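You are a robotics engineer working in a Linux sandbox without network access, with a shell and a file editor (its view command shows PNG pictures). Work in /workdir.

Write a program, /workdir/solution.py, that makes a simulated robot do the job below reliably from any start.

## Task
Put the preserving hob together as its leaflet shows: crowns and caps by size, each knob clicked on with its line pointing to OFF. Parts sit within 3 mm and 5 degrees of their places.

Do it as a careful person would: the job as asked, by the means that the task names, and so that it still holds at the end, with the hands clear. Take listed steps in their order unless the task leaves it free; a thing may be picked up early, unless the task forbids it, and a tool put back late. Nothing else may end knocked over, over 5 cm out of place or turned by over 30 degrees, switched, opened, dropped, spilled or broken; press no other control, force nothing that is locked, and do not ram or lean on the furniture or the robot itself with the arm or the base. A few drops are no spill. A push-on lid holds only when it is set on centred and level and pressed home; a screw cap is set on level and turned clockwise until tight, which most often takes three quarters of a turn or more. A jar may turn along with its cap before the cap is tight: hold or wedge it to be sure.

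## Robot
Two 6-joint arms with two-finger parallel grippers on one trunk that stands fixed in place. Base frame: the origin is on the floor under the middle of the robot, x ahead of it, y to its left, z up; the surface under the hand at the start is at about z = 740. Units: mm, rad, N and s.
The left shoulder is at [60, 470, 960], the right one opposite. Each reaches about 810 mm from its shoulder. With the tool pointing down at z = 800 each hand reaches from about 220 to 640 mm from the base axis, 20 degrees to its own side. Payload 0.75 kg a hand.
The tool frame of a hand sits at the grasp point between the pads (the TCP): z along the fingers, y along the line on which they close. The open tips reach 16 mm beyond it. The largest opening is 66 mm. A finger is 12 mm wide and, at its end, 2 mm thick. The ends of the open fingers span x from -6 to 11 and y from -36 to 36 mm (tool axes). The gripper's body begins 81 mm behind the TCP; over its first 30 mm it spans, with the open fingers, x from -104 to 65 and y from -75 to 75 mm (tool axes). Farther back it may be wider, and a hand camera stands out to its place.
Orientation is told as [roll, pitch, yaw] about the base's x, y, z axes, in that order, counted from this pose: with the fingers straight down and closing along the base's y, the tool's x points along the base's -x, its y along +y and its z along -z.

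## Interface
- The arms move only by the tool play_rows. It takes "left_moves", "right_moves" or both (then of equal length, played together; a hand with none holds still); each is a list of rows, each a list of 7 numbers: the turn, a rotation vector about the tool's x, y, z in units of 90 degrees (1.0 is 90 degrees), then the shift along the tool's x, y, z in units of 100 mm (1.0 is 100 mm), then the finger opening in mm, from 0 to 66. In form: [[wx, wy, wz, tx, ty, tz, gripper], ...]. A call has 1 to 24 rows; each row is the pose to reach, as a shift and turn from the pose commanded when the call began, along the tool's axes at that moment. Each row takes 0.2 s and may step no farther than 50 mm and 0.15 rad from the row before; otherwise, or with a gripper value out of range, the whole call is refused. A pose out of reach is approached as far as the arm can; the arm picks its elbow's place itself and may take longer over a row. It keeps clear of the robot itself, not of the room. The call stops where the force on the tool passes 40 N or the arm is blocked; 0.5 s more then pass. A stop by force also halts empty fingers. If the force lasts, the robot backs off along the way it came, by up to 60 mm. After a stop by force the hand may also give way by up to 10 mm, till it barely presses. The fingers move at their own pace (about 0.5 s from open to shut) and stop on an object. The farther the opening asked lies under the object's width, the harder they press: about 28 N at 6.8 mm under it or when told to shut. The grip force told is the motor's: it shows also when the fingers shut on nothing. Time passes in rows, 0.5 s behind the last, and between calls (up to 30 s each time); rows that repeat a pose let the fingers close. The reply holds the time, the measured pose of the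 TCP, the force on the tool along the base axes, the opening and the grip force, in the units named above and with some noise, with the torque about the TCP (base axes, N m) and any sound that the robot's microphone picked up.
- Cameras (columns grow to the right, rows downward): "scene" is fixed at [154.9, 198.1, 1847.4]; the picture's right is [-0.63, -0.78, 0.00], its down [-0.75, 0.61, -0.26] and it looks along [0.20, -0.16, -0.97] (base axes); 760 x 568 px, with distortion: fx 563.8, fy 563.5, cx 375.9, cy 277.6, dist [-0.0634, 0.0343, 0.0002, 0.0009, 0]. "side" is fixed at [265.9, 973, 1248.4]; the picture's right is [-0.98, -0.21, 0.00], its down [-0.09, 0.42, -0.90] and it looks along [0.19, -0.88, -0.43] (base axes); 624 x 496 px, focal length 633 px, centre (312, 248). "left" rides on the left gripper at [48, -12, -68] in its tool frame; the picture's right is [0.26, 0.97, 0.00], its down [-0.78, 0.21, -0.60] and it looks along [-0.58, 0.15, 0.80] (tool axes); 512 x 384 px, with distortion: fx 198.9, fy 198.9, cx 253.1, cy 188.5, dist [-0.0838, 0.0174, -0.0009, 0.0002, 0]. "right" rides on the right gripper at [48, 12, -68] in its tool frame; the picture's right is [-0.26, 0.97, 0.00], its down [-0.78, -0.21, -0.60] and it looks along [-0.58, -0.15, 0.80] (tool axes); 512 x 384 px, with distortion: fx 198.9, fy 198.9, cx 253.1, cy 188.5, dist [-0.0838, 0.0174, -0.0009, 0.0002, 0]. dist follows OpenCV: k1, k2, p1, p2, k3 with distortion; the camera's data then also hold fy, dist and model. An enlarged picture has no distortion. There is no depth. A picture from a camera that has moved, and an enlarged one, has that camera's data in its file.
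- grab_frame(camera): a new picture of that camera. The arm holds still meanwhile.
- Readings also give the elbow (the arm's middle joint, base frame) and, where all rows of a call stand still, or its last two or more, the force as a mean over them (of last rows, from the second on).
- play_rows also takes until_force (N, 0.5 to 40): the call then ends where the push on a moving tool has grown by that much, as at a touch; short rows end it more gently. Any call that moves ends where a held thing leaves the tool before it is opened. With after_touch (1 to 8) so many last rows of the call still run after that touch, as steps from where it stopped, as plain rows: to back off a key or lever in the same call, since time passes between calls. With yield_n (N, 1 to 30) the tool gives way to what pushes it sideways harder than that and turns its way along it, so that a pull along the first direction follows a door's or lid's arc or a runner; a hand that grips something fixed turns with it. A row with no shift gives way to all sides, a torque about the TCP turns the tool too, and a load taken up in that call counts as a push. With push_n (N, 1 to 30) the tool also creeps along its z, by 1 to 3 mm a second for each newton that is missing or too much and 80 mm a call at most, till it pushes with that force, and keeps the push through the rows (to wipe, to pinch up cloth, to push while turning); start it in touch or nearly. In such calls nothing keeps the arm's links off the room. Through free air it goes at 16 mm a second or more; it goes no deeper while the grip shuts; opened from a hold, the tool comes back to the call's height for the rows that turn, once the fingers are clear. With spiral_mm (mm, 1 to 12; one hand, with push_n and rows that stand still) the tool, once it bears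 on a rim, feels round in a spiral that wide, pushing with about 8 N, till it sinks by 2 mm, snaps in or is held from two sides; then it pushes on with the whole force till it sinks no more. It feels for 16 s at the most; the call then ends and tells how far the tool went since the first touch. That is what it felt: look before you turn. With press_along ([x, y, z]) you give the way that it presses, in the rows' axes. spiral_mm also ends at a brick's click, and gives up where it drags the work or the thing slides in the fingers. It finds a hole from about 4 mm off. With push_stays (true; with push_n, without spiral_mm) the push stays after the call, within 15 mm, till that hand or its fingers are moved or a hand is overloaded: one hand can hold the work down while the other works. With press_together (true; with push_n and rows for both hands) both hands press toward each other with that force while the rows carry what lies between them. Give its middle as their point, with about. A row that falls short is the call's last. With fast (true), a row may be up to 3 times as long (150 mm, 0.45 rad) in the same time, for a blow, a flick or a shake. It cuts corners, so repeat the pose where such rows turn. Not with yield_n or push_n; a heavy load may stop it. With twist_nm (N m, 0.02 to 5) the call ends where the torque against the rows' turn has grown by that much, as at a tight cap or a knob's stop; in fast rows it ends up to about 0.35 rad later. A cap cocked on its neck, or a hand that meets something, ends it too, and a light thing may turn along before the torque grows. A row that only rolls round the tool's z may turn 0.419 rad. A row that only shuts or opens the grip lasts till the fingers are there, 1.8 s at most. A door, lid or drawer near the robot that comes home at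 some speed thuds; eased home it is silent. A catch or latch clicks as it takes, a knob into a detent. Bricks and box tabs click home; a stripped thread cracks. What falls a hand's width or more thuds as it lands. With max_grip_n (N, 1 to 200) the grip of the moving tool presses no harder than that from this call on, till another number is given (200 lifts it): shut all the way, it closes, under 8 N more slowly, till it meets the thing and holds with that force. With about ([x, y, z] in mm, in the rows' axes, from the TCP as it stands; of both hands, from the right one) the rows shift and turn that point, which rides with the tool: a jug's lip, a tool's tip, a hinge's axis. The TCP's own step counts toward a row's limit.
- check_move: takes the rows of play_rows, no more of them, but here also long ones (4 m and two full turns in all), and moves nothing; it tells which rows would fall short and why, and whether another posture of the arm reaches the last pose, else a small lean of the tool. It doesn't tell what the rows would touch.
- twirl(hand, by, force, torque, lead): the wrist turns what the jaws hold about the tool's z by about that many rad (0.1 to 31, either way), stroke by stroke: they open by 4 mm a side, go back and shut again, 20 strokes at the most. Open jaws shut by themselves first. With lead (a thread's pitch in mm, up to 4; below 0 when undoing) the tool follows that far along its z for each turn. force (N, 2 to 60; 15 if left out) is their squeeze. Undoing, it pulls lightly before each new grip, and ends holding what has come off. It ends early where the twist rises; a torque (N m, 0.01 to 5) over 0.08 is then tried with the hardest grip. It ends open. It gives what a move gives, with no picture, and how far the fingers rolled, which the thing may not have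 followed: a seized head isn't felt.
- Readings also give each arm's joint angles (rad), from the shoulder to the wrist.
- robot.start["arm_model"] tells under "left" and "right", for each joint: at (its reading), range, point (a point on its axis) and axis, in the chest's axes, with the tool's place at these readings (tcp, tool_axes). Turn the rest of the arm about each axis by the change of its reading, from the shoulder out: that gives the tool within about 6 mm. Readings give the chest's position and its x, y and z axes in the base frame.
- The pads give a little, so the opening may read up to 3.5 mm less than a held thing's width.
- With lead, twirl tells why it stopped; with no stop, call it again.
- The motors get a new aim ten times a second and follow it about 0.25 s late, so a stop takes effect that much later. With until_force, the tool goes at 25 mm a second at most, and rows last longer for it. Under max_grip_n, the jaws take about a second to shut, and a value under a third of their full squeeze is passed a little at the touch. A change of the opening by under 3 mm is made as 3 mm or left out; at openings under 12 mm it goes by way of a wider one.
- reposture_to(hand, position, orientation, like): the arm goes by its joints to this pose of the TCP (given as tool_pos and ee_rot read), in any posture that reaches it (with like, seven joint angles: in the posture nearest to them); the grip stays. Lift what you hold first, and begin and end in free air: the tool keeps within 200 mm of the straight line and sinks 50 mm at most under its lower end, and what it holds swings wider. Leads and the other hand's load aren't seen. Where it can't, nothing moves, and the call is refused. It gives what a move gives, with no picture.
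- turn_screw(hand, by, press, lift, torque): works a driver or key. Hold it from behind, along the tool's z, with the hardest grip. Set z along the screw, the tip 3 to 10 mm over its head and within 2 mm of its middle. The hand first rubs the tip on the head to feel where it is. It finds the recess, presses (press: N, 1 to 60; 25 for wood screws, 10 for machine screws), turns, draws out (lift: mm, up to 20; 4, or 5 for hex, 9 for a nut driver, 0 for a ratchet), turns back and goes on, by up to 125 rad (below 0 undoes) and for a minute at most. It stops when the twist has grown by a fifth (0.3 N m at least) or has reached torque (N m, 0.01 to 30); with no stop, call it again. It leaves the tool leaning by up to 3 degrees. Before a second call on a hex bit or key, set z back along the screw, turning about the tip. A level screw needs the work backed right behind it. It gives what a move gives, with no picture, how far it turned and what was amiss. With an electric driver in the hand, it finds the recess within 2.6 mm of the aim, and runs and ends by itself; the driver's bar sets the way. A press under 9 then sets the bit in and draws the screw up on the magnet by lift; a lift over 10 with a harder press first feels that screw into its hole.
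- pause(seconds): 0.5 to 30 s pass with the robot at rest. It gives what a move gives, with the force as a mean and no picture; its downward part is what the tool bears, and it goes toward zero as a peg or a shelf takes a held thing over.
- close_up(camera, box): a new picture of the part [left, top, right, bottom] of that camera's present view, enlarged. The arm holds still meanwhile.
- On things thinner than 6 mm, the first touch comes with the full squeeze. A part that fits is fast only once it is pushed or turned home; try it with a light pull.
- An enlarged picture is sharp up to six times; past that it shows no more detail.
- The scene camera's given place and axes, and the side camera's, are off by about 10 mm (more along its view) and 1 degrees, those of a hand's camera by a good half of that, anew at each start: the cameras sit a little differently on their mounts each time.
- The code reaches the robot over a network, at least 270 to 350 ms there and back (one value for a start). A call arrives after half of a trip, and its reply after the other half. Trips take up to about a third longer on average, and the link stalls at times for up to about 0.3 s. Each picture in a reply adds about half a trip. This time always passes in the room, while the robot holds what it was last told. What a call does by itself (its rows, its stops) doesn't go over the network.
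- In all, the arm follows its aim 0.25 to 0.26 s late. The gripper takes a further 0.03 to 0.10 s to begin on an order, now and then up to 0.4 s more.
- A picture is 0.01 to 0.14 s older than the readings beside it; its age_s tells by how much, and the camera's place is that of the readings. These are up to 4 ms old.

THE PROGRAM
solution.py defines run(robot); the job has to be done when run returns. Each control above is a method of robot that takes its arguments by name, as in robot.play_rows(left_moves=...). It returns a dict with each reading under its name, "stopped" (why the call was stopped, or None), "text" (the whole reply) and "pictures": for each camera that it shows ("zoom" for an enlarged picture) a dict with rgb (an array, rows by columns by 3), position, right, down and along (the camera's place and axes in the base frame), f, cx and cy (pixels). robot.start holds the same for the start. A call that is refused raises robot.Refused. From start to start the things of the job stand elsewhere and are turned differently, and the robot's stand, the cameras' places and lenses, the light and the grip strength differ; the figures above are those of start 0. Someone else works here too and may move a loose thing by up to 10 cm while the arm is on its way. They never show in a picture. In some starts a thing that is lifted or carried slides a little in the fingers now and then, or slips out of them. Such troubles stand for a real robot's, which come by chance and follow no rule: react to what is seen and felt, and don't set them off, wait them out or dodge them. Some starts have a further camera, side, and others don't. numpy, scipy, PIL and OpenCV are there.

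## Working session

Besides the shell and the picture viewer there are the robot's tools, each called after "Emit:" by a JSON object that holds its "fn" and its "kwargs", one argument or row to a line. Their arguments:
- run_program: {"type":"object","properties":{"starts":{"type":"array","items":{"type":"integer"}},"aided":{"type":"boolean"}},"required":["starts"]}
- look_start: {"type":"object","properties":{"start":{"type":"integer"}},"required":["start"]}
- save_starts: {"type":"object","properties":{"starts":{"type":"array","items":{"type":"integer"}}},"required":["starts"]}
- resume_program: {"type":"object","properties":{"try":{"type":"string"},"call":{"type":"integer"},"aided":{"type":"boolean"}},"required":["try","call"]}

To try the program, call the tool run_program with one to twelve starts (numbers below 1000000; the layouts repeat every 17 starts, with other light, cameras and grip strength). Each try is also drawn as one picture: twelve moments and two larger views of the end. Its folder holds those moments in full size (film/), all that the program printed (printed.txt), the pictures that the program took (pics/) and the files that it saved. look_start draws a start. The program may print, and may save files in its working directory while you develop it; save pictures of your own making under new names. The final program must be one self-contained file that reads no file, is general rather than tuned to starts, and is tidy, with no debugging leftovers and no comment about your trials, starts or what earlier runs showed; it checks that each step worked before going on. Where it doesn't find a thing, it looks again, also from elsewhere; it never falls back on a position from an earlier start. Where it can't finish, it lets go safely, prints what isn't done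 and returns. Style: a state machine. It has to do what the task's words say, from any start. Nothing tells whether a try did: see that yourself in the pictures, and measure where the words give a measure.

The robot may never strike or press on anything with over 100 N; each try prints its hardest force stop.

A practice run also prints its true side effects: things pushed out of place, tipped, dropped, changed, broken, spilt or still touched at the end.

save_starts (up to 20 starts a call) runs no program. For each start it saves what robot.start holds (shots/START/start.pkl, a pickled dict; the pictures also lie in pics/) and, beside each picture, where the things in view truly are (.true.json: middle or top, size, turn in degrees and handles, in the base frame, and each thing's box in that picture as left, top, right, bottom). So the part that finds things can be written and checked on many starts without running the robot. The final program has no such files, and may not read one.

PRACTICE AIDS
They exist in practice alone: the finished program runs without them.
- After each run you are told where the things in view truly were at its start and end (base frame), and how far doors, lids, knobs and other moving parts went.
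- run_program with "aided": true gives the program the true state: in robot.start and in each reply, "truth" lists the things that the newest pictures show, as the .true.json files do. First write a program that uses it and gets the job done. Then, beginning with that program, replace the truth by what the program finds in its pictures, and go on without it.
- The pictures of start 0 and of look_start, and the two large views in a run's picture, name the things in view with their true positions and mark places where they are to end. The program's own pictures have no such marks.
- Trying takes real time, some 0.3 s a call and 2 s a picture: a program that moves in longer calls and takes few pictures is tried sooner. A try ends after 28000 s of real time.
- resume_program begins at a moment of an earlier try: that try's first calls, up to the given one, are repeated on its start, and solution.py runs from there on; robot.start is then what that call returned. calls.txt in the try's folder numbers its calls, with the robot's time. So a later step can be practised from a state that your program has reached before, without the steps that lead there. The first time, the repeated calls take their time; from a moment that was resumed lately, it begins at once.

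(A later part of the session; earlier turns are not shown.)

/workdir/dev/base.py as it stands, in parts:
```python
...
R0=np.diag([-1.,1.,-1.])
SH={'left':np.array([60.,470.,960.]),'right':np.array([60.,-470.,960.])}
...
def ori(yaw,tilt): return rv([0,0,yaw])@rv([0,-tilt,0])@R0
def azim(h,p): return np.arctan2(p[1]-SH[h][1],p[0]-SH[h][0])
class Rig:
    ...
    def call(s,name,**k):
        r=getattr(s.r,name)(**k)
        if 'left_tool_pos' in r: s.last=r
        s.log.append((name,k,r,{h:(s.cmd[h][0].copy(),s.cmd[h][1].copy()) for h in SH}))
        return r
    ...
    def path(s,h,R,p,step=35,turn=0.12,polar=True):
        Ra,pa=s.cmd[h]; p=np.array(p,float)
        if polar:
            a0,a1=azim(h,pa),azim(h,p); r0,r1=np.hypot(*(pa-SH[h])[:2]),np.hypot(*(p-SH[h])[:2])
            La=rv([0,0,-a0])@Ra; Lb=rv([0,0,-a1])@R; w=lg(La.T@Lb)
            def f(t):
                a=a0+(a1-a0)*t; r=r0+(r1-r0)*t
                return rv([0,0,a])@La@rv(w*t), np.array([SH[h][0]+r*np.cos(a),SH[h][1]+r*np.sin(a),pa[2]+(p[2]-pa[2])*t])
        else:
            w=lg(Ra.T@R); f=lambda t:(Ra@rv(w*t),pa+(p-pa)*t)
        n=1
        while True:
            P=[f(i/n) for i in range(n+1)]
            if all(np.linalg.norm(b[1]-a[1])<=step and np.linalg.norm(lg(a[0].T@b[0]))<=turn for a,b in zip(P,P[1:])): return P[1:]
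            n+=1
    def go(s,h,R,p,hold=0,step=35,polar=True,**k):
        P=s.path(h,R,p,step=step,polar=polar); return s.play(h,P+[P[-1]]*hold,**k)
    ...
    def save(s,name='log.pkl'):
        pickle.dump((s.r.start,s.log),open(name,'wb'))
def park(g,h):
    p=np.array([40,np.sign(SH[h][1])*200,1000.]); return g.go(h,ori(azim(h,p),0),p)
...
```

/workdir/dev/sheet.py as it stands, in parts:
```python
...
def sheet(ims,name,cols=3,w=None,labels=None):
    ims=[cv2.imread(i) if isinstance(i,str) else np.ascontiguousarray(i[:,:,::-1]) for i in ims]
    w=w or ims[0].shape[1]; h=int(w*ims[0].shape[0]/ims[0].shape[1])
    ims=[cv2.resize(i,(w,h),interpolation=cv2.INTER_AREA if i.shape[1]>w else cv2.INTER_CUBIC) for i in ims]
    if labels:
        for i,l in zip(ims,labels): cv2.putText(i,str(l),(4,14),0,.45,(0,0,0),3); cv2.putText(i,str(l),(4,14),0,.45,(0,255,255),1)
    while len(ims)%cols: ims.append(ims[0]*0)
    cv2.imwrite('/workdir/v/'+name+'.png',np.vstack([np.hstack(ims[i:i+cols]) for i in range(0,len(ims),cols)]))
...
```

View /workdir/v/a.png

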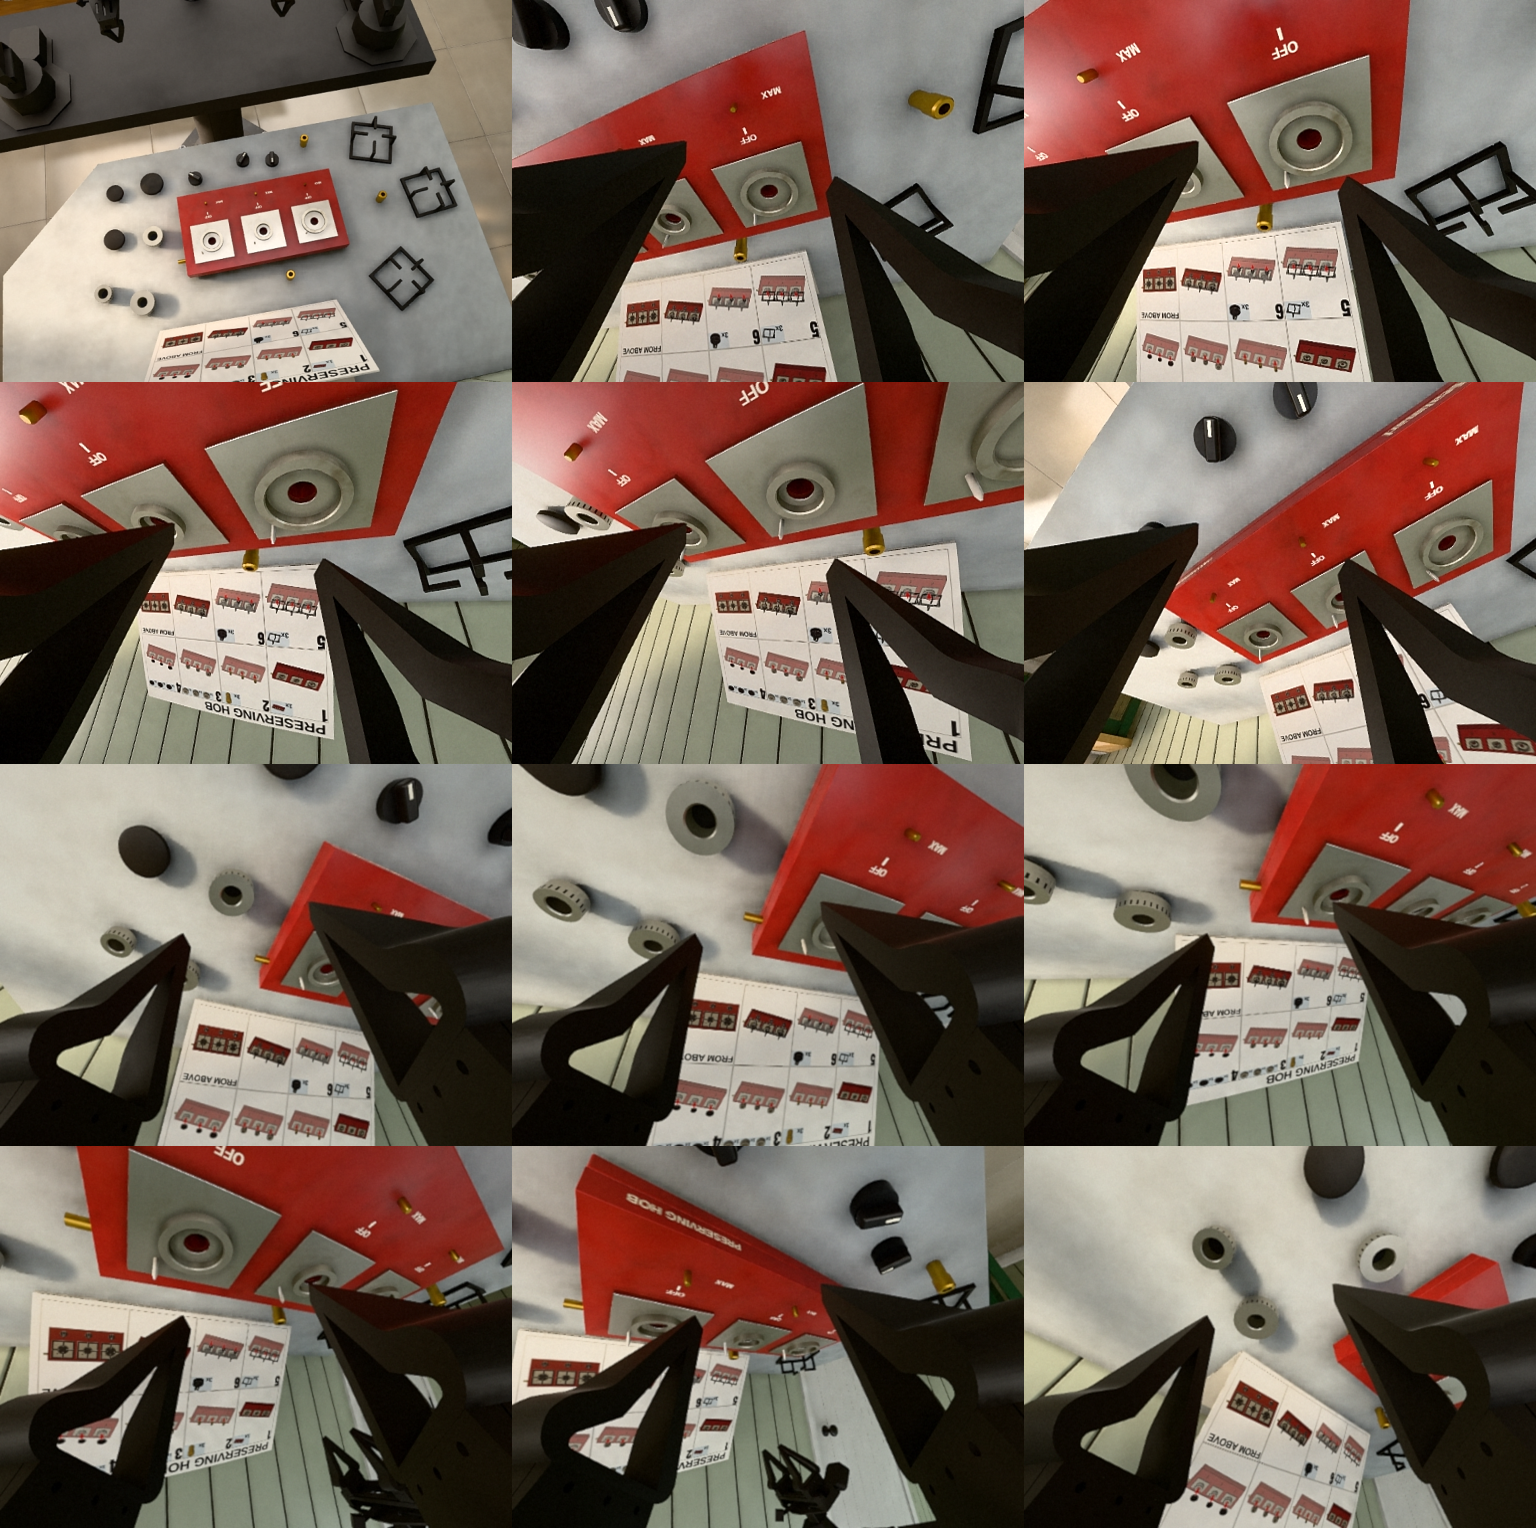

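```bash
cd /workdir/dev; cat > vis.py <<'EOF'
import numpy as np, cv2, json
from scipy.spatial.transform import Rotation as Rot
from scipy.optimize import least_squares
def rv(v): return Rot.from_rotvec(v).as_matrix()
def lg(R): return Rot.from_matrix(R).as_rotvec()
def load(path):
    d=json.load(open(path+'.json')); d['rgb']=cv2.imread(path+'.png')[:,:,::-1]; return d
class View:
    def __init__(s,pic):
        s.rgb=np.ascontiguousarray(pic['rgb']); s.img=s.rgb.astype(np.float32)
        U,_,V=np.linalg.svd(np.array([pic['right'],pic['down'],pic['along']],float).T); s.R=U@V
        s.p=np.array(pic['position'],float); s.f=np.array([pic['f'],pic.get('fy',pic['f'])]); s.c=np.array([pic['cx'],pic['cy']])-.5
        s.dist=np.array(pic.get('dist',np.zeros(5)),float); s.h,s.w=s.rgb.shape[:2]
    def px(s,P,pose=None):
        R,p=pose or (s.R,s.p)
        Q=(np.asarray(P,float)-p)@R; z=np.maximum(Q[...,2],1e-3); x=Q[...,0]/z; y=Q[...,1]/z
        if s.dist.any():
            k1,k2,p1,p2,k3=s.dist; r=np.minimum(x*x+y*y,6); g=1+r*(k1+r*(k2+r*k3))
            x,y=x*g+2*p1*x*y+p2*(r+2*x*x), y*g+p1*(r+2*y*y)+2*p2*x*y
        return np.stack([x,y],-1)*s.f+s.c
    def ray(s,uv,pose=None):
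        R,p=pose or (s.R,s.p)
        K=np.array([[s.f[0],0,s.c[0]],[0,s.f[1],s.c[1]],[0,0,1]])
        q=cv2.undistortPointsIter(np.array(uv,float).reshape(-1,1,2),K,s.dist,None,None,(3,30,1e-9)).reshape(-1,2)
        return np.c_[q,np.ones(len(q))]@R.T
    def hit(s,uv,z,pose=None):
        R,p=pose or (s.R,s.p); d=s.ray(uv,pose); return p+d*((z-p[2])/d[:,2])[:,None]
EOF
python3 - <<'EOF'
from vis import *
import glob
fs=sorted(glob.glob('../runs/002_start2/pics/*_zoom.json'))
V=[View(load(f[:-5])) for f in fs]
a,b=V[4],V[5]; t=V[-5:]
# unknown: hob y0, half length, top z, plate x, plate half, plate z, pitch, stem x, stem top z
def model(g):
    y0,L,zt,px,ph,pz,pi,sx,sz,tx=g
    pl=lambda k,i,j:(px+i*ph,y0+k*pi+j*ph,pz)
    return [(a,(9,97),(653,y0+L,zt)),(a,(365,130),pl(1,1,-1)),(a,(374,388),pl(1,-1,-1)),(a,(462,124),pl(0,1,1)),(a,(747,108),pl(0,1,-1)),(a,(474,381),pl(0,-1,1)),(a,(630,507),(sx,y0,sz)),
    (b,(560,29),(653,y0-L,zt)),(b,(216,102),pl(-1,1,1)),(b,(500,86),pl(-1,1,-1)),(b,(241,358),pl(-1,-1,1)),(b,(534,342),pl(-1,-1,-1)),(b,(404,482),(sx,y0-pi,sz)),(b,(394,429),(tx,y0-pi,zt)),
    (t[0],(49,317),pl(1,1,1)),(t[0],(355,380),pl(1,-1,1)),(t[0],(523,229),pl(1,-1,-1)),(t[0],(233,172),pl(1,1,-1)),(t[0],(290,128),pl(0,1,1)),(t[0],(574,182),pl(0,-1,1)),
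    (t[1],(382,38),(653,y0-L,zt)),(t[1],(286,155),pl(-1,1,1)),(t[1],(412,56),pl(-1,1,-1)),(t[1],(550,198),pl(-1,-1,1)),(t[1],(508,237),pl(0,-1,-1)),
    (t[3],(317,449),(453,y0+L,zt)),(t[3],(315,256),(sx,y0+pi,sz)),(t[3],(315,295),(sx,y0+pi,zt)),(t[3],(235,280),(tx,y0+pi,zt))]
def res(x):
    out=[]
    for v,uv,P in model(x[12:]):
        d=x[:6] if v in (a,b) else x[6:12]
        out+=list(v.px(P,(rv(d[:3])@v.R,v.p+d[3:]))-uv)
    return np.r_[out,x[:3]*57,x[3:6]/10,x[6:9]*57,x[9:12]/10,(x[12]+x[13]-205)*10,(x[14]-775)*.1]
r=least_squares(res,np.r_[np.zeros(12),10,195,775,575,48,780,125,490,790,515])
print(np.round(r.x,3)); print(np.round(r.fun,1))
EOF
```

```text
[ 4.00000e-03  6.00000e-03  0.00000e+00 -3.00500e+00 -5.92700e+00
  3.66500e+00 -8.00000e-03 -2.00000e-03  1.20000e-02 -7.54400e+00
 -2.95200e+00 -7.34900e+00  1.05270e+01  1.94474e+02  7.78684e+02
  5.83345e+02  4.65890e+01  7.83480e+02  1.24844e+02  4.87528e+02
  7.90626e+02  5.11392e+02]
[ 0.3 -0.7 -0.6 -0.  -0.2 -0.2 -0.3  0.4  0.3 -0.   0.1  0.9  0.6 -0.8
  0.2 -0.1 -0.   0.4  0.3  0.  -0.7  0.6 -0.6 -0.7  0.9  0.2 -0.2 -0.1
 -0.4 -1.3  1.  -0.  -0.2 -0.8 -0.   1.1 -0.4  1.2 -0.1 -0.3  0.8 -0.5
 -0.6 -0.4  0.7  0.1 -0.4  0.2 -0.7 -0.3  0.2 -0.5 -0.7  0.3  0.8  1.2
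  0.1  0.   0.2  0.3  0.  -0.3 -0.6  0.4 -0.4 -0.1  0.7 -0.8 -0.3 -0.7
  0.   0.4]
```

```bash
cd /workdir/dev; cat >> vis.py <<'EOF'
def profiles(v,uv,n,reach,wide=1.5):
    t=np.c_[-n[:,1],n[:,0]]; s=np.arange(-reach-3,reach+3.1,1.)
    acc=0
    for o in (-wide,0,wide):
        G=(uv+o*t)[:,None]+s[None,:,None]*n[:,None]
        acc=acc+cv2.remap(v.img,G[...,0].astype(np.float32),G[...,1].astype(np.float32),cv2.INTER_LINEAR,borderMode=cv2.BORDER_REPLICATE)
    return s,acc/3
def seg(A,B,n):
    A,B=np.array(A,float),np.array(B,float); t=(np.arange(n)+.5)/n
    return A+(B-A)*t[:,None], np.tile((B-A)/np.linalg.norm(B-A),(n,1))
def square(c,hx,hy,z,nx,ny):
    C=[(c[0]-hx,c[1]-hy,z),(c[0]+hx,c[1]-hy,z),(c[0]+hx,c[1]+hy,z),(c[0]-hx,c[1]+hy,z)]
    S=[seg(C[i],C[(i+1)%4],(nx,ny)[i%2]) for i in range(4)]
    return np.vstack([a for a,b in S]),np.vstack([b for a,b in S])
def circle(c,r,z,n=40):
    a=np.arange(n)*2*np.pi/n
    return np.c_[c[0]+r*np.cos(a),c[1]+r*np.sin(a),np.full(n,z)],np.c_[-np.sin(a),np.cos(a),0*a]
def draw(v,P,pose=None,k=1,col=(0,255,0),im=None):
    if im is None: im=cv2.resize(v.rgb,None,fx=k,fy=k,interpolation=cv2.INTER_CUBIC)
    for u in v.px(P,pose):
        if abs(u).max()<3000: cv2.circle(im,tuple(int(x) for x in ((u+.5)*k-.5)*16),8,col,-1,cv2.LINE_AA,4)
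    return im
EOF
cat > hobfit0.py <<'EOF'
from vis import *
ZT=778
def hobmodel(c,cam):
    P,T,K=[],[],[]
    for k in (-1,0,1):
        p,t=square((c[0]+30,c[1]+125*k),46.5,46.5,ZT+5,14,14); P.append(p);T.append(t);K+=[0]*len(p)
    for z in (ZT,740):
        p,t=square(c,100,195,z,24,48); o=np.cross(t,[0,0,1]); facing=((cam-p)*o).sum(1)>0
        m=facing if z==740 else ~facing
        P.append(p[m]);T.append(t[m]);K+=[1]*m.sum()
    return np.vstack(P),np.vstack(T),np.array(K)
def fit(v,c,pose,reaches=(40,30,20,10,5,3),pivot=None):
    R,p=pose; R_0,p_0=pose
    x=np.zeros(6)
    piv=pivot if pivot is not None else p_0
    mk=lambda x:(rv(x[:3])@R_0,piv+rv(x[:3])@(p_0-piv)+x[3:])
    for reach in reaches:
        pose=mk(x); P,T,K=hobmodel(c,pose[1]); uv=v.px(P,pose); d=v.px(P+T*.5,pose)-uv; d/=np.linalg.norm(d,axis=1)[:,None]+1e-9
        n=np.c_[-d[:,1],d[:,0]]
        ok=(uv[:,0]>5)&(uv[:,0]<v.w-5)&(uv[:,1]>5)&(uv[:,1]<v.h-5)&((P-pose[1])@pose[0][:,2]>20)
        P,K,uv,n=P[ok],K[ok],uv[ok],n[ok]
        s,pr=profiles(v,uv,n,reach)
        red=(pr[...,0]-pr[...,1])/(pr[...,0]+pr[...,1]+20); lum=pr.max(-1)
        sg=np.where(K==0,1,-1)[:,None]
        stepv=(red[:,6:]-red[:,:-6])*sg*(np.minimum(lum[:,6:],lum[:,:-6])>45)
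        lin=np.where((K==0)[:,None],-pr[...,1]+.2*pr[...,0],pr[...,1]-pr[...,0]); g=(lin[:,4:-2]-lin[:,2:-4])
        sc=g*(stepv>.12)*np.exp(-.5*(s[3:-3]/(reach+1))**2); j=sc.argmax(1); i=np.arange(len(j)); good=(sc[i,j]>10)&(j>0)&(j<sc.shape[1]-1)
        j=np.clip(j,1,sc.shape[1]-2); a,b,cc=g[i,j-1],g[i,j],g[i,j+1]; off=s[3:-3][j]+np.clip(.5*(a-cc)/(a-2*b+cc-1e-6),-1,1)
        P,n,q=P[good],n[good],(uv+n*off[:,None])[good]
        f=lambda x:((v.px(P,mk(x))-q)*n).sum(1)
        for it in range(6):
            e=f(x); J=np.stack([(f(x+np.eye(6)[k]*1e-4)-e)/1e-4 for k in range(6)],1)
            w=1/(1+(e/(reach/6))**2); W=np.diag([1/.1**2]*3+[1/10**2]*3)*(reach/3)**2
            x=x-np.linalg.solve(J.T@(J*w[:,None])+W,J.T@(w*e)+W@x)
    e=f(x); inl=abs(e)<1
    return mk(x),inl.sum(),len(e),np.sqrt(np.mean(e[inl]**2)),P[inl],np.sqrt(np.diag(np.linalg.inv(J.T@(J*w[:,None])+W)))*.4
if __name__=='__main__':
    import pickle
    from sheet import sheet
    st,log=pickle.load(open('../runs/004_start13/log.pkl','rb'))
    ims=[];out=[];np.set_printoptions(suppress=True,linewidth=200,precision=2)
    for n,k,r,c in log:
        if n=='play_rows': last=r
        if n!='grab_frame' or k['camera']=='scene': continue
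        h=k['camera']; v=View(r['pictures'][h]); tcp=np.array(last[h+'_tool_pos'])
        pose,a,b,rms,P,sd=fit(v,(503,60),(v.R,v.p),pivot=tcp)
        Rt=Rot.from_euler('xyz',last[h+'_ee_rot']).as_matrix()@np.diag([-1,1,-1])
        dR=pose[0]@v.R.T; dt=pose[1]+dR@(tcp-v.p)-tcp
        print(len(ims),h,np.array(last[h+'_joint angles'])[[0,1,3,4,5,6]],a,b,round(rms,2),'rot',np.degrees(lg(dR)),'tool',np.degrees(Rt.T@lg(dR)),'dt',dt,'sd',np.degrees(sd[:3].max()).round(2),sd[3:].max().round(2))
        ims.append(draw(v,P,pose)); out.append((h,last,v.R,v.p,pose,a,sd))
    sheet([ims[i] for i in (1,5,6,7,9,12,21,25,26,27,34,35)],'a',3,512)
    pickle.dump((st['arm_model'],out),open('cal13.pkl','wb'))
EOF
python3 hobfit0.py
```

```text
0 left [0.57 0.19 1.69 0.   1.26 0.  ] 189 198 0.3 rot [1.57 0.38 0.67] tool [-1.12  1.16 -0.67] dt [ 2.63  2.19 -8.28] sd 0.14 0.45
1 left [0.6  0.46 1.45 0.   1.24 0.  ] 188 190 0.28 rot [ 1.47 -0.17  0.66] tool [-1.31  0.69 -0.66] dt [  2.06   0.97 -12.54] sd 0.11 0.24
2 left [0.6  0.34 1.69 0.   0.87 0.  ] 167 186 0.38 rot [1.33 0.7  0.78] tool [-0.87  1.32 -0.58] dt [ 2.93 -1.33 -9.07] sd 0.11 0.25
3 left [ 0.66  0.35  1.66 -0.18  0.92  0.67] 162 165 0.3 rot [0.82 0.11 0.57] tool [-0.93  0.18 -0.34] dt [  3.     0.18 -11.8 ] sd 0.07 0.2
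4 left [ 0.55  0.35  1.67  0.18  0.92 -0.67] 254 262 0.32 rot [ 1.53 -0.23  0.9 ] tool [-1.07  1.28 -0.65] dt [  3.47  -1.97 -11.72] sd 0.08 0.19
5 left [ 0.59  0.59  1.35  0.01  1.03 -0.01] 149 149 0.35 rot [ 1.26 -0.23  0.69] tool [-1.28  0.52 -0.48] dt [  2.42  -0.13 -13.06] sd 0.07 0.16
6 left [ 0.59  0.46  1.7   0.01  0.48 -0.01] 177 179 0.36 rot [ 0.95 -0.05  0.69] tool [-1.04  0.49 -0.21] dt [  4.01  -2.4  -11.48] sd 0.06 0.1
7 left [ 0.75  0.64  1.36 -0.    0.63  0.  ] 164 171 0.34 rot [ 1.03 -0.26  0.83] tool [-1.22  0.51 -0.26] dt [  3.99  -3.28 -12.28] sd 0.06 0.13
8 left [ 0.8   0.59  1.32  0.    0.92 -0.  ] 212 220 0.4 rot [1.26 0.15 0.77] tool [-0.97  1.01 -0.49] dt [  3.3   -1.91 -11.35] sd 0.07 0.18
9 left [ 0.9   0.64  1.15 -0.01  1.35  0.  ] 228 271 0.32 rot [ 1.27 -1.31  0.67] tool [-1.82  0.19 -0.66] dt [ -0.4    0.6  -15.14] sd 0.06 0.21
10 left [ 0.9   0.64  1.15 -0.01  1.36  0.78] 193 212 0.22 rot [ 1.07 -0.87  0.7 ] tool [-1.17 -0.72 -0.7 ] dt [ -2.68   0.84 -15.19] sd 0.05 0.24
11 left [ 0.91  0.64  1.14 -0.01  1.36 -0.78] 167 169 0.4 rot [ 1.55 -0.96  0.88] tool [-0.77  1.65 -0.88] dt [  2.8   -2.11 -12.18] sd 0.07 0.27
12 left [ 0.91  0.64  1.15 -0.01  1.36  1.56] 191 195 0.46 rot [0.17 0.33 0.54] tool [-0.34  0.16 -0.53] dt [ -1.49   0.86 -11.62] sd 0.09 0.28
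13 left [0.9  0.65 1.14 0.01 1.35 3.05] 69 70 0.33 rot [-0.49 -0.63  0.72] tool [ 0.26  0.76 -0.71] dt [ -0.58  -2.94 -12.69] sd 0.49 0.97
14 left [0.9  0.65 1.14 0.01 1.36 3.05] 64 69 0.27 rot [-0.39 -0.35  0.73] tool [ 0.08  0.53 -0.72] dt [  0.03  -2.97 -12.32] sd 0.51 1.01
15 left [0.92 0.63 1.19 0.03 1.31 3.06] 50 53 0.27 rot [-0.29  0.98  0.72] tool [-0.97 -0.26 -0.74] dt [  2.21  -2.7  -10.01] sd 0.92 1.73
16 left [0.92 0.62 1.2  0.03 1.3  2.54] 74 81 0.38 rot [-2.15  0.36  0.53] tool [-0.47  2.13 -0.51] dt [-5.3  -1.73 -3.85] sd 0.12 0.4
17 left [0.73 1.09 0.29 0.04 1.73 2.99] 181 187 0.34 rot [-0.17 -0.93  1.05] tool [ 0.65  0.76 -1.  ] dt [ -0.49  -3.51 -14.23] sd 0.07 0.15
18 left [0.73 1.1  0.27 0.04 1.74 2.99] 181 186 0.35 rot [-0.19 -0.94  1.04] tool [ 0.64  0.78 -1.  ] dt [ -0.47  -3.32 -14.28] sd 0.07 0.15
19 left [0.63 0.36 1.67 0.23 0.69 2.71] 186 187 0.34 rot [-0.31 -0.35  0.41] tool [ 0.25  0.47 -0.32] dt [  1.07  -5.53 -11.76] sd 0.08 0.21
20 right [ 0.57  0.2   1.68  0.01  1.26 -0.01] 112 120 0.38 rot [ 0.43 -3.11 -0.88] tool [ 1.33 -2.85  0.86] dt [-7.99  2.77  3.35] sd 0.33 1.24
21 right [ 0.6   0.47  1.44  0.01  1.24 -0.  ] 114 124 0.33 rot [ 0.47 -3.99 -1.  ] tool [ 1.85 -3.57  0.99] dt [-11.2    4.14   2.12] sd 0.29 0.85
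22 right [ 0.6   0.35  1.69  0.01  0.86 -0.01] 114 116 0.29 rot [ 0.01 -3.34 -0.81] tool [ 2.02 -2.76  0.3 ] dt [-15.36   3.85   8.14] sd 0.25 0.79
23 right [ 0.55  0.35  1.67  0.18  0.92 -0.67] 210 231 0.38 rot [ 0.66 -1.62 -0.9 ] tool [ 1.37 -1.29  0.56] dt [-4.85 -4.45  5.5 ] sd 0.1 0.36
24 right [ 0.66  0.34  1.67 -0.17  0.92  0.67] 111 122 0.39 rot [ 1.19 -2.17 -0.14] tool [-0.95 -2.26  0.38] dt [-5.84  7.76  4.99] sd 0.13 0.5
25 right [0.6  0.59 1.34 0.   1.03 0.  ] 92 100 0.49 rot [ 0.22 -1.98 -0.91] tool [ 1.07 -1.77  0.73] dt [-6.18  4.67  5.23] sd 0.16 0.36
26 right [ 0.6   0.46  1.7   0.02  0.48 -0.02] 121 137 0.45 rot [ 0.97 -1.42 -0.69] tool [ 0.33 -1.73  0.59] dt [-10.25   2.91   7.16] sd 0.11 0.36
27 right [0.75 0.64 1.35 0.   0.64 0.  ] 191 213 0.48 rot [ 1.61 -1.78 -0.49] tool [ 0.26 -2.4   0.4 ] dt [-10.24   3.85   3.61] sd 0.07 0.13
28 right [ 0.81  0.58  1.33  0.    0.9  -0.01] 165 214 0.48 rot [ 2.22 -1.97  0.4 ] tool [-0.24 -2.96 -0.35] dt [-8.15  0.62  3.3 ] sd 0.1 0.24
29 right [ 0.91  0.63  1.16 -0.    1.35  0.  ] 230 253 0.48 rot [ 1.2  -1.95 -1.47] tool [ 0.81 -2.14  1.47] dt [-7.35  7.26  4.57] sd 0.1 0.36
30 right [ 0.91  0.64  1.15  0.    1.36 -0.78] 210 231 0.4 rot [ 1.06 -1.53 -1.13] tool [ 1.65 -0.87  1.13] dt [-4.47  2.35  4.86] sd 0.09 0.32
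31 right [0.91 0.64 1.14 0.   1.36 0.78] 159 179 0.39 rot [ 1.48 -2.96 -0.9 ] tool [-1.08 -3.13  0.89] dt [-8.81  8.73  1.97] sd 0.13 0.49
32 right [ 0.91  0.64  1.14  0.    1.36 -1.57] 168 187 0.43 rot [ 1.36 -0.96 -1.  ] tool [ 1.67 -0.09  1.  ] dt [ 1.75 -1.06  4.79] sd 0.1 0.34
33 right [0.91 0.64 1.14 0.   1.36 1.56] 104 133 0.46 rot [ 0.85 -1.9  -1.54] tool [-1.83 -0.99  1.53] dt [-1.16 13.32  3.99] sd 0.11 0.42
34 right [ 0.91  0.43  1.77 -0.01  0.43  0.01] 156 207 0.4 rot [ 1.88 -1.31 -0.48] tool [ 0.13 -2.29  0.48] dt [-15.47   3.71   5.88] sd 0.1 0.43
35 right [ 0.33  0.67  1.1   0.01  1.38 -0.72] 41 45 0.23 rot [ 0.18 -2.51 -0.65] tool [ 2.08 -1.43  0.62] dt [-3.02 -2.99  1.98] sd 0.3 1.64
36 right [ 0.33  0.67  1.09  0.01  1.38 -1.24] 223 240 0.39 rot [ 0.07 -2.82 -1.07] tool [ 2.83 -0.08  1.04] dt [-4.17  0.55  1.88] sd 0.15 0.5
37 right [ 0.52  0.07  2.05  0.01  1.02 -0.02] 68 73 0.45 rot [ 0.09 -2.01 -1.14] tool [ 0.95 -1.78  1.13] dt [-8.03  2.65  9.67] sd 0.31 2.31
38 right [ 0.53 -0.14  2.38  0.02  0.47 -0.01] 96 107 0.27 rot [ 2.08 -2.21  0.15] tool [-0.69 -2.96  0.13] dt [-11.23  -5.06   3.5 ] sd 0.17 1.26
39 right [ 0.57  0.19  1.69  0.01  1.26 -0.  ] 111 117 0.34 rot [ 0.37 -3.67 -0.96] tool [ 1.67 -3.3   0.94] dt [-9.76  3.72  1.77] sd 0.33 1.27
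```

View /workdir/v/a.png

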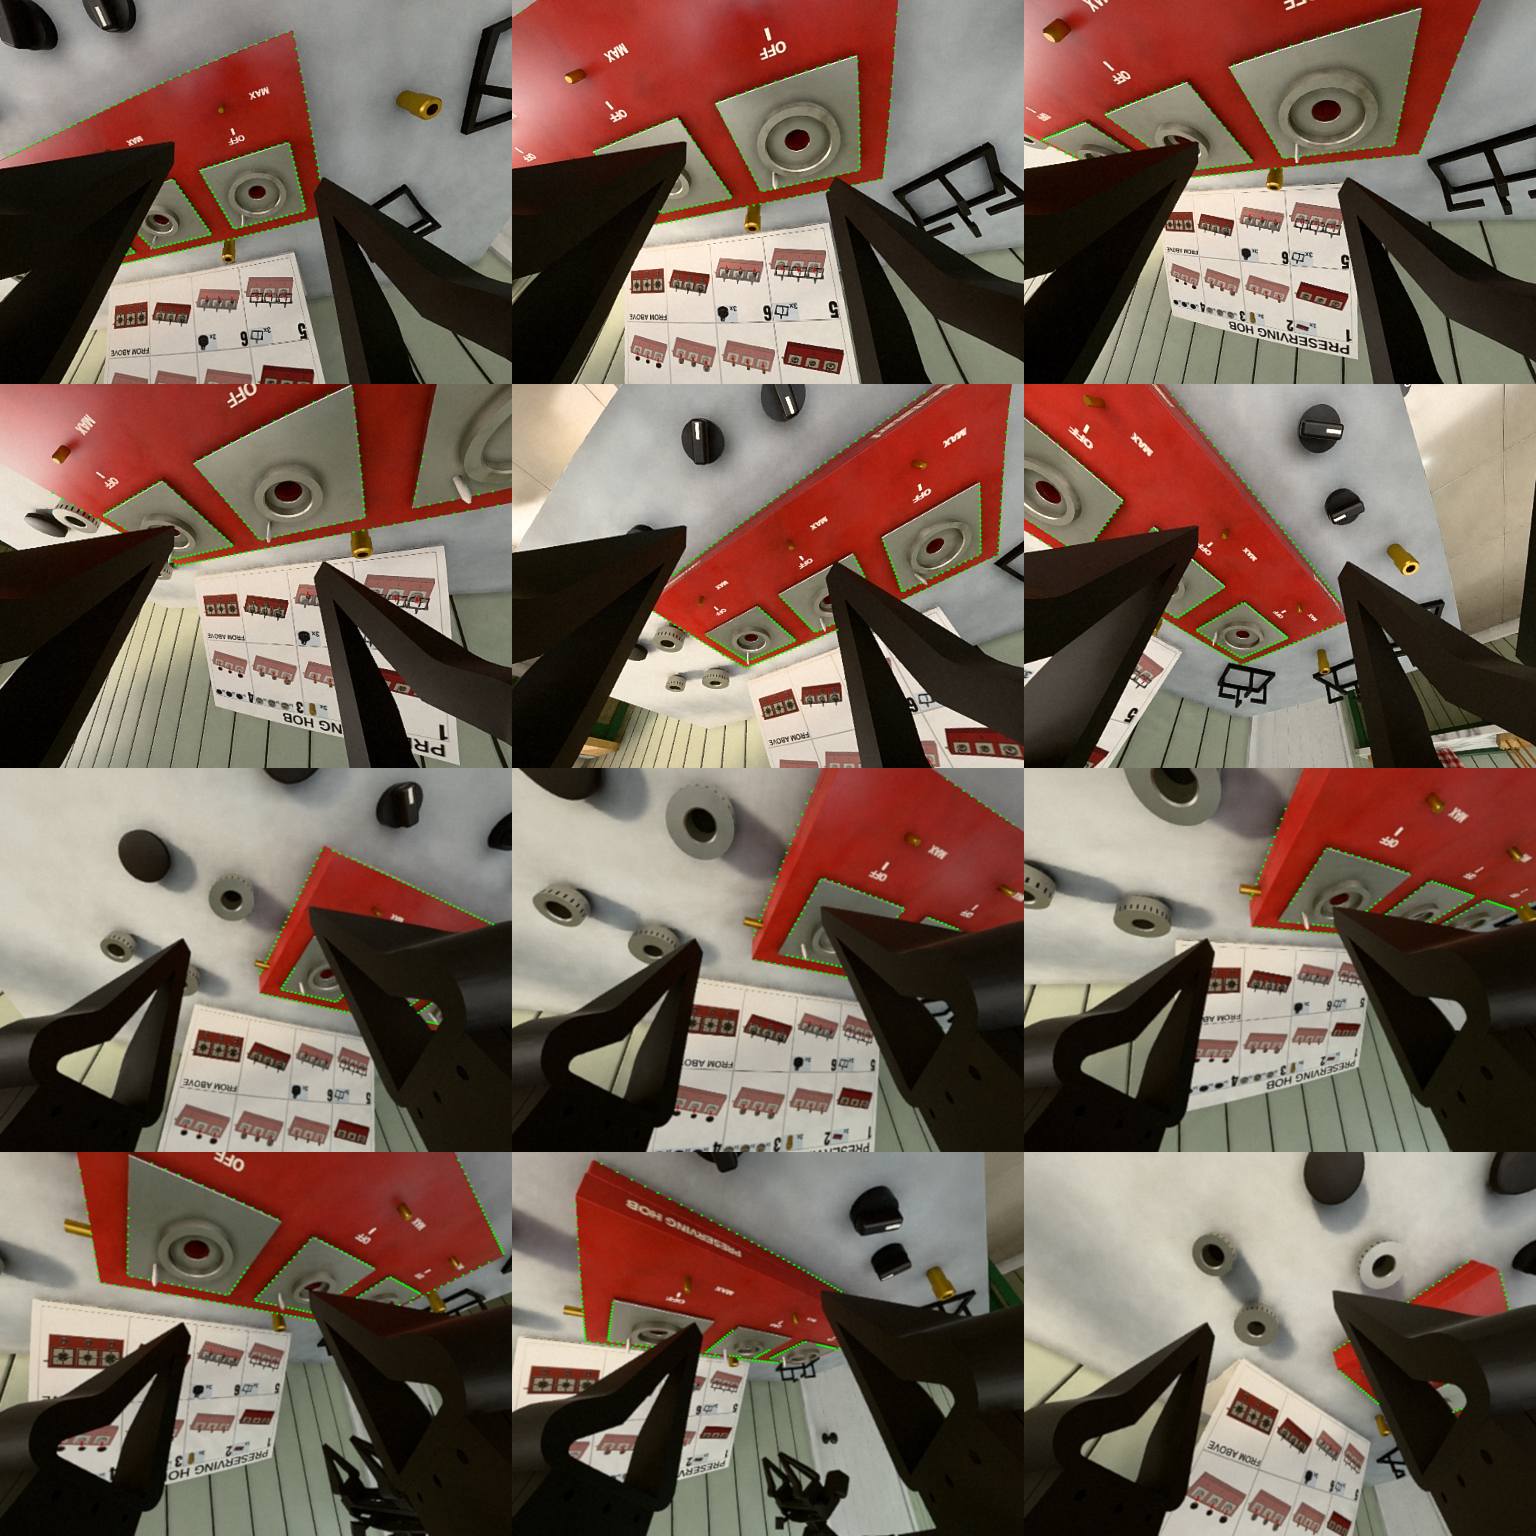

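```bash
cd /workdir; python3 - <<'EOF'
s=open('dev/base.py').read()
s=s.replace("""La=rv([0,0,-a0])@Ra; Lb=rv([0,0,-a1])@R; w=lg(La.T@Lb)""","""ea=Rot.from_matrix(rv([0,0,-a0])@Ra@R0).as_euler('xyz'); eb=Rot.from_matrix(rv([0,0,-a1])@R@R0).as_euler('xyz')""")
s=s.replace("rv([0,0,a])@La@rv(w*t)","rv([0,0,a])@Rot.from_euler('xyz',ea+(eb-ea)*t).as_matrix()@R0")
open('dev/base.py','w').write(s)
EOF
cat > dev/e2.py <<'EOF'
def proj(c,P):
    d=np.array(P)-c['position']
    return np.array([c['cx']+c['f']*(d@c['right'])/(d@c['along']), c['cy']+c['f']*(d@c['down'])/(d@c['along'])])
def run(robot):
    g=Rig(robot)
    T=robot.start['truth']
    for h in SH: park(g,h)
    hob=np.array([t['centre'] for t in T if t['name']=='preserving hob'][0])+[0,10,0]
    for cam in ('scene','side'):
        if cam not in robot.start['pictures']: continue
        c=g.call('grab_frame',camera=cam)['pictures'][cam]; H,W=c['rgb'].shape[:2]
        def zoom(P,k):
            u=proj(c,P); w,h=W/k/2,H/k/2; u=np.clip(u,[w,h],[W-w,H-h])
            g.call('close_up',camera=cam,box=[int(u[0]-w),int(u[1]-h),int(u[0]+w),int(u[1]+h)])
        zoom(hob,2.5)
        for k in (-1,0,1): zoom(hob+[-10,135*k,0],4)
        for t in T:
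            if t['name']!='preserving hob': zoom(t['centre'],6)
    rng=np.random.default_rng(int(hob[1]+500))
    for h in SH:
        sg=np.sign(SH[h][1])
        for i in range(22):
            while True:
                p=np.array([hob[0]+rng.uniform(-160,40),sg*rng.uniform(0,330),rng.uniform(880,940)])
                yaw=np.arctan2(hob[1]+sg*40-p[1],hob[0]+30-p[0])+rng.uniform(-.4,.4); t=np.radians(rng.uniform(0,30))
                w=p-200*ori(yaw,t)[:,2]
                if np.linalg.norm(w-SH[h])<585 and abs(yaw-azim(h,p))<2 and np.linalg.norm(p[:2]-hob[:2])>60: break
            if i==0: g.go(h,ori(yaw,t),[p[0],p[1],950])
            g.go(h,ori(yaw,t),p,hold=1)
            g.call('grab_frame',camera=h)
            if i%4==0: g.call('close_up',camera=h,box=[128,20,384,212])
        g.go(h,g.cmd[h][0],[p[0]-40,p[1],960])
        park(g,h)
    g.save()
EOF
cat dev/base.py dev/e2.py > solution.py
```

```text
(no output)
```

Emit:
{"fn": "run_program", "kwargs": {
  "starts": [4,12,6,9],
  "aided": true
}}

```text
start 4: the program ran to its end; ended at 184 s after 148 calls; force stops 0; side effects: none; picture: runs/005_start4/film.png
truly, at the start (base frame, mm): mixer tube middle [292.0, 237.0, 761.0], turned -68.0 degrees; large burner crown middle [643.0, -266.0, 752.0], turned -171.0 degrees; large burner cap middle [378.0, -267.0, 748.0], turned -83.0 degrees; pan support middle [674.0, 322.0, 766.0], turned 73.0 degrees; mixer tube middle [370.0, 278.0, 761.0], turned -166.0 degrees; small burner crown middle [547.0, -344.0, 752.0], turned -144.0 degrees; small burner cap middle [372.0, -384.0, 748.0], turned 58.0 degrees; pan support middle [516.0, 320.0, 766.0], turned 7.0 degrees; mixer tube middle [283.0, -240.0, 761.0], turned -108.0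 degrees; medium burner crown middle [482.0, -251.0, 752.0], turned -104.0 degrees; medium burner cap middle [448.0, -372.0, 748.0], turned -2.0 degrees; pan support middle [361.0, 464.0, 766.0], turned -13.0 degrees; hob knob middle [361.0, 3.0, 753.0], turned -87.0 degrees; hob knob middle [317.0, -88.0, 753.0], turned 176.0 degrees; hob knob middle [308.0, -182.0, 753.0], turned -165.0 degrees; preserving hob middle [503.0, 0.0, 773.0], turned -90.0 degrees
truly, at the end (base frame, mm): mixer tube middle [292.0, 237.0, 761.0], turned -68.0 degrees; large burner crown middle [643.0, -266.0, 752.0], turned -171.0 degrees; large burner cap middle [378.0, -267.0, 748.0], turned -83.0 degrees; pan support middle [674.0, 322.0, 766.0], turned 73.0 degrees; mixer tube middle [370.0, 278.0, 761.0], turned -166.0 degrees; small burner crown middle [547.0, -344.0, 752.0], turned -144.0 degrees; small burner cap middle [372.0, -384.0, 748.0], turned 58.0 degrees; pan support middle [516.0, 320.0, 766.0], turned 7.0 degrees; mixer tube middle [283.0, -240.0, 761.0], turned -108.0 degrees; medium burner crown middle [482.0, -251.0, 752.0], turned -104.0 degrees; medium burner cap middle [448.0, -372.0, 748.0], turned -2.0 degrees; pan support middle [361.0, 464.0, 766.0], turned -13.0 degrees; hob knob middle [361.0, 3.0, 753.0], turned -87.0 degrees; hob knob middle [317.0, -88.0, 753.0], turned 176.0 degrees; hob knob middle [308.0, -182.0, 753.0], turned -165.0 degrees

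start 12: the program ran to its end; ended at 173 s after 148 calls; force stops 0; side effects: none; picture: runs/005_start12/film.png
truly, at the start (base frame, mm): mixer tube middle [330.0, 356.0, 761.0], turned 61.0 degrees; large burner crown middle [619.0, -258.0, 752.0], turned 167.0 degrees; large burner cap middle [387.0, -257.0, 748.0], turned -174.0 degrees; pan support middle [665.0, 304.0, 766.0], turned -80.0 degrees; mixer tube middle [383.0, 221.0, 761.0], turned -134.0 degrees; small burner crown middle [740.0, -314.0, 752.0], turned -148.0 degrees; small burner cap middle [375.0, -333.0, 748.0], turned -70.0 degrees; pan support middle [530.0, 281.0, 766.0], turned -89.0 degrees; mixer tube middle [380.0, 90.0, 761.0], turned -102.0 degrees; medium burner crown middle [503.0, -264.0, 752.0], turned -19.0 degrees; medium burner cap middle [527.0, -348.0, 748.0], turned -91.0 degrees; pan support middle [498.0, 443.0, 766.0], turned -122.0 degrees; hob knob middle [379.0, 24.0, 753.0], turned 56.0 degrees; hob knob middle [361.0, -50.0, 753.0], turned 171.0 degrees; hob knob middle [408.0, -145.0, 753.0], turned -73.0 degrees; preserving hob middle [553.0, 0.0, 773.0], turned -90.0 degrees
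truly, at the end (base frame, mm): mixer tube middle [330.0, 356.0, 761.0], turned 61.0 degrees; large burner crown middle [619.0, -258.0, 752.0], turned 167.0 degrees; large burner cap middle [387.0, -257.0, 748.0], turned -174.0 degrees; pan support middle [665.0, 304.0, 766.0], turned -80.0 degrees; mixer tube middle [383.0, 221.0, 761.0], turned -134.0 degrees; small burner crown middle [740.0, -314.0, 752.0], turned -148.0 degrees; small burner cap middle [375.0, -333.0, 748.0], turned -70.0 degrees; pan support middle [530.0, 281.0, 766.0], turned -89.0 degrees; mixer tube middle [380.0, 90.0, 761.0], turned -102.0 degrees; medium burner crown middle [503.0, -264.0, 752.0], turned -19.0 degrees; medium burner cap middle [527.0, -348.0, 748.0], turned -91.0 degrees; pan support middle [498.0, 443.0, 766.0], turned -122.0 degrees; hob knob middle [379.0, 24.0, 753.0], turned 56.0 degrees; hob knob middle [361.0, -50.0, 753.0], turned 171.0 degrees; hob knob middle [408.0, -145.0, 753.0], turned -73.0 degrees

start 6: the program ran to its end; ended at 174 s after 148 calls; force stops 0; side effects: none; picture: runs/005_start6/film.png
truly, at the start (base frame, mm): mixer tube middle [363.0, 146.0, 761.0], turned -53.0 degrees; large burner crown middle [575.0, -324.0, 752.0], turned -80.0 degrees; large burner cap middle [333.0, -305.0, 748.0], turned -24.0 degrees; pan support middle [696.0, 300.0, 766.0], turned -4.0 degrees; mixer tube middle [297.0, 220.0, 761.0], turned 163.0 degrees; small burner crown middle [646.0, -417.0, 752.0], turned 18.0 degrees; small burner cap middle [319.0, -421.0, 748.0], turned 165.0 degrees; pan support middle [328.0, 344.0, 766.0], turned -6.0 degrees; mixer tube middle [511.0, 256.0, 761.0], turned -54.0 degrees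; medium burner crown middle [419.0, -346.0, 752.0], turned -78.0 degrees; medium burner cap middle [389.0, -421.0, 748.0], turned -91.0 degrees; pan support middle [493.0, 407.0, 766.0], turned -104.0 degrees; hob knob middle [352.0, -153.0, 753.0], turned -2.0 degrees; hob knob middle [325.0, -18.0, 753.0], turned 111.0 degrees; hob knob middle [327.0, -212.0, 753.0], turned 109.0 degrees; preserving hob middle [503.0, -50.0, 773.0], turned -90.0 degrees
truly, at the end (base frame, mm): mixer tube middle [363.0, 146.0, 761.0], turned -53.0 degrees; large burner crown middle [575.0, -324.0, 752.0], turned -80.0 degrees; large burner cap middle [333.0, -305.0, 748.0], turned -24.0 degrees; pan support middle [696.0, 300.0, 766.0], turned -4.0 degrees; mixer tube middle [297.0, 220.0, 761.0], turned 163.0 degrees; small burner crown middle [646.0, -417.0, 752.0], turned 18.0 degrees; small burner cap middle [319.0, -421.0, 748.0], turned 165.0 degrees; pan support middle [328.0, 344.0, 766.0], turned -6.0 degrees; mixer tube middle [511.0, 256.0, 761.0], turned -54.0 degrees; medium burner crown middle [419.0, -346.0, 752.0], turned -78.0 degrees; medium burner cap middle [389.0, -421.0, 748.0], turned -91.0 degrees; pan support middle [493.0, 407.0, 766.0], turned -104.0 degrees; hob knob middle [352.0, -153.0, 753.0], turned -2.0 degrees; hob knob middle [325.0, -18.0, 753.0], turned 111.0 degrees; hob knob middle [327.0, -212.0, 753.0], turned 109.0 degrees

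start 9: the program ran to its end; ended at 186 s after 148 calls; force stops 0; side effects: none; picture: runs/005_start9/film.png
truly, at the start (base frame, mm): mixer tube middle [517.0, 258.0, 761.0], turned -72.0 degrees; large burner crown middle [552.0, -300.0, 752.0], turned -6.0 degrees; large burner cap middle [375.0, -271.0, 748.0], turned 47.0 degrees; pan support middle [700.0, 348.0, 766.0], turned -91.0 degrees; mixer tube middle [591.0, 271.0, 761.0], turned 99.0 degrees; small burner crown middle [533.0, -387.0, 752.0], turned -91.0 degrees; small burner cap middle [297.0, -376.0, 748.0], turned -102.0 degrees; pan support middle [328.0, 320.0, 766.0], turned -79.0 degrees; mixer tube middle [324.0, 187.0, 761.0], turned 106.0 degrees; medium burner crown middle [472.0, -260.0, 752.0], turned 94.0 degrees; medium burner cap middle [463.0, -346.0, 748.0], turned -173.0 degrees; pan support middle [513.0, 414.0, 766.0], turned -64.0 degrees; hob knob middle [300.0, 52.0, 753.0], turned -53.0 degrees; hob knob middle [320.0, -51.0, 753.0], turned 75.0 degrees; hob knob middle [320.0, -150.0, 753.0], turned -126.0 degrees; preserving hob middle [503.0, 0.0, 773.0], turned -90.0 degrees
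truly, at the end (base frame, mm): mixer tube middle [517.0, 258.0, 761.0], turned -72.0 degrees; large burner crown middle [552.0, -300.0, 752.0], turned -6.0 degrees; large burner cap middle [375.0, -271.0, 748.0], turned 47.0 degrees; pan support middle [700.0, 348.0, 766.0], turned -91.0 degrees; mixer tube middle [591.0, 271.0, 761.0], turned 99.0 degrees; small burner crown middle [533.0, -387.0, 752.0], turned -91.0 degrees; small burner cap middle [297.0, -376.0, 748.0], turned -102.0 degrees; pan support middle [328.0, 320.0, 766.0], turned -79.0 degrees; mixer tube middle [324.0, 187.0, 761.0], turned 106.0 degrees; medium burner crown middle [472.0, -260.0, 752.0], turned 94.0 degrees; medium burner cap middle [463.0, -346.0, 748.0], turned -173.0 degrees; pan support middle [513.0, 414.0, 766.0], turned -64.0 degrees; hob knob middle [300.0, 52.0, 753.0], turned -53.0 degrees; hob knob middle [320.0, -51.0, 753.0], turned 75.0 degrees; hob knob middle [320.0, -150.0, 753.0], turned -126.0 degrees
```

```bash
cd /workdir; ls runs; du -sh runs; df -h . | tail -1
```

```text
002_start2
003_start13
004_start13
005_start12
005_start4
005_start6
005_start9
544M	runs
/dev/vda        252G  2.0G   80G   3% /
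```

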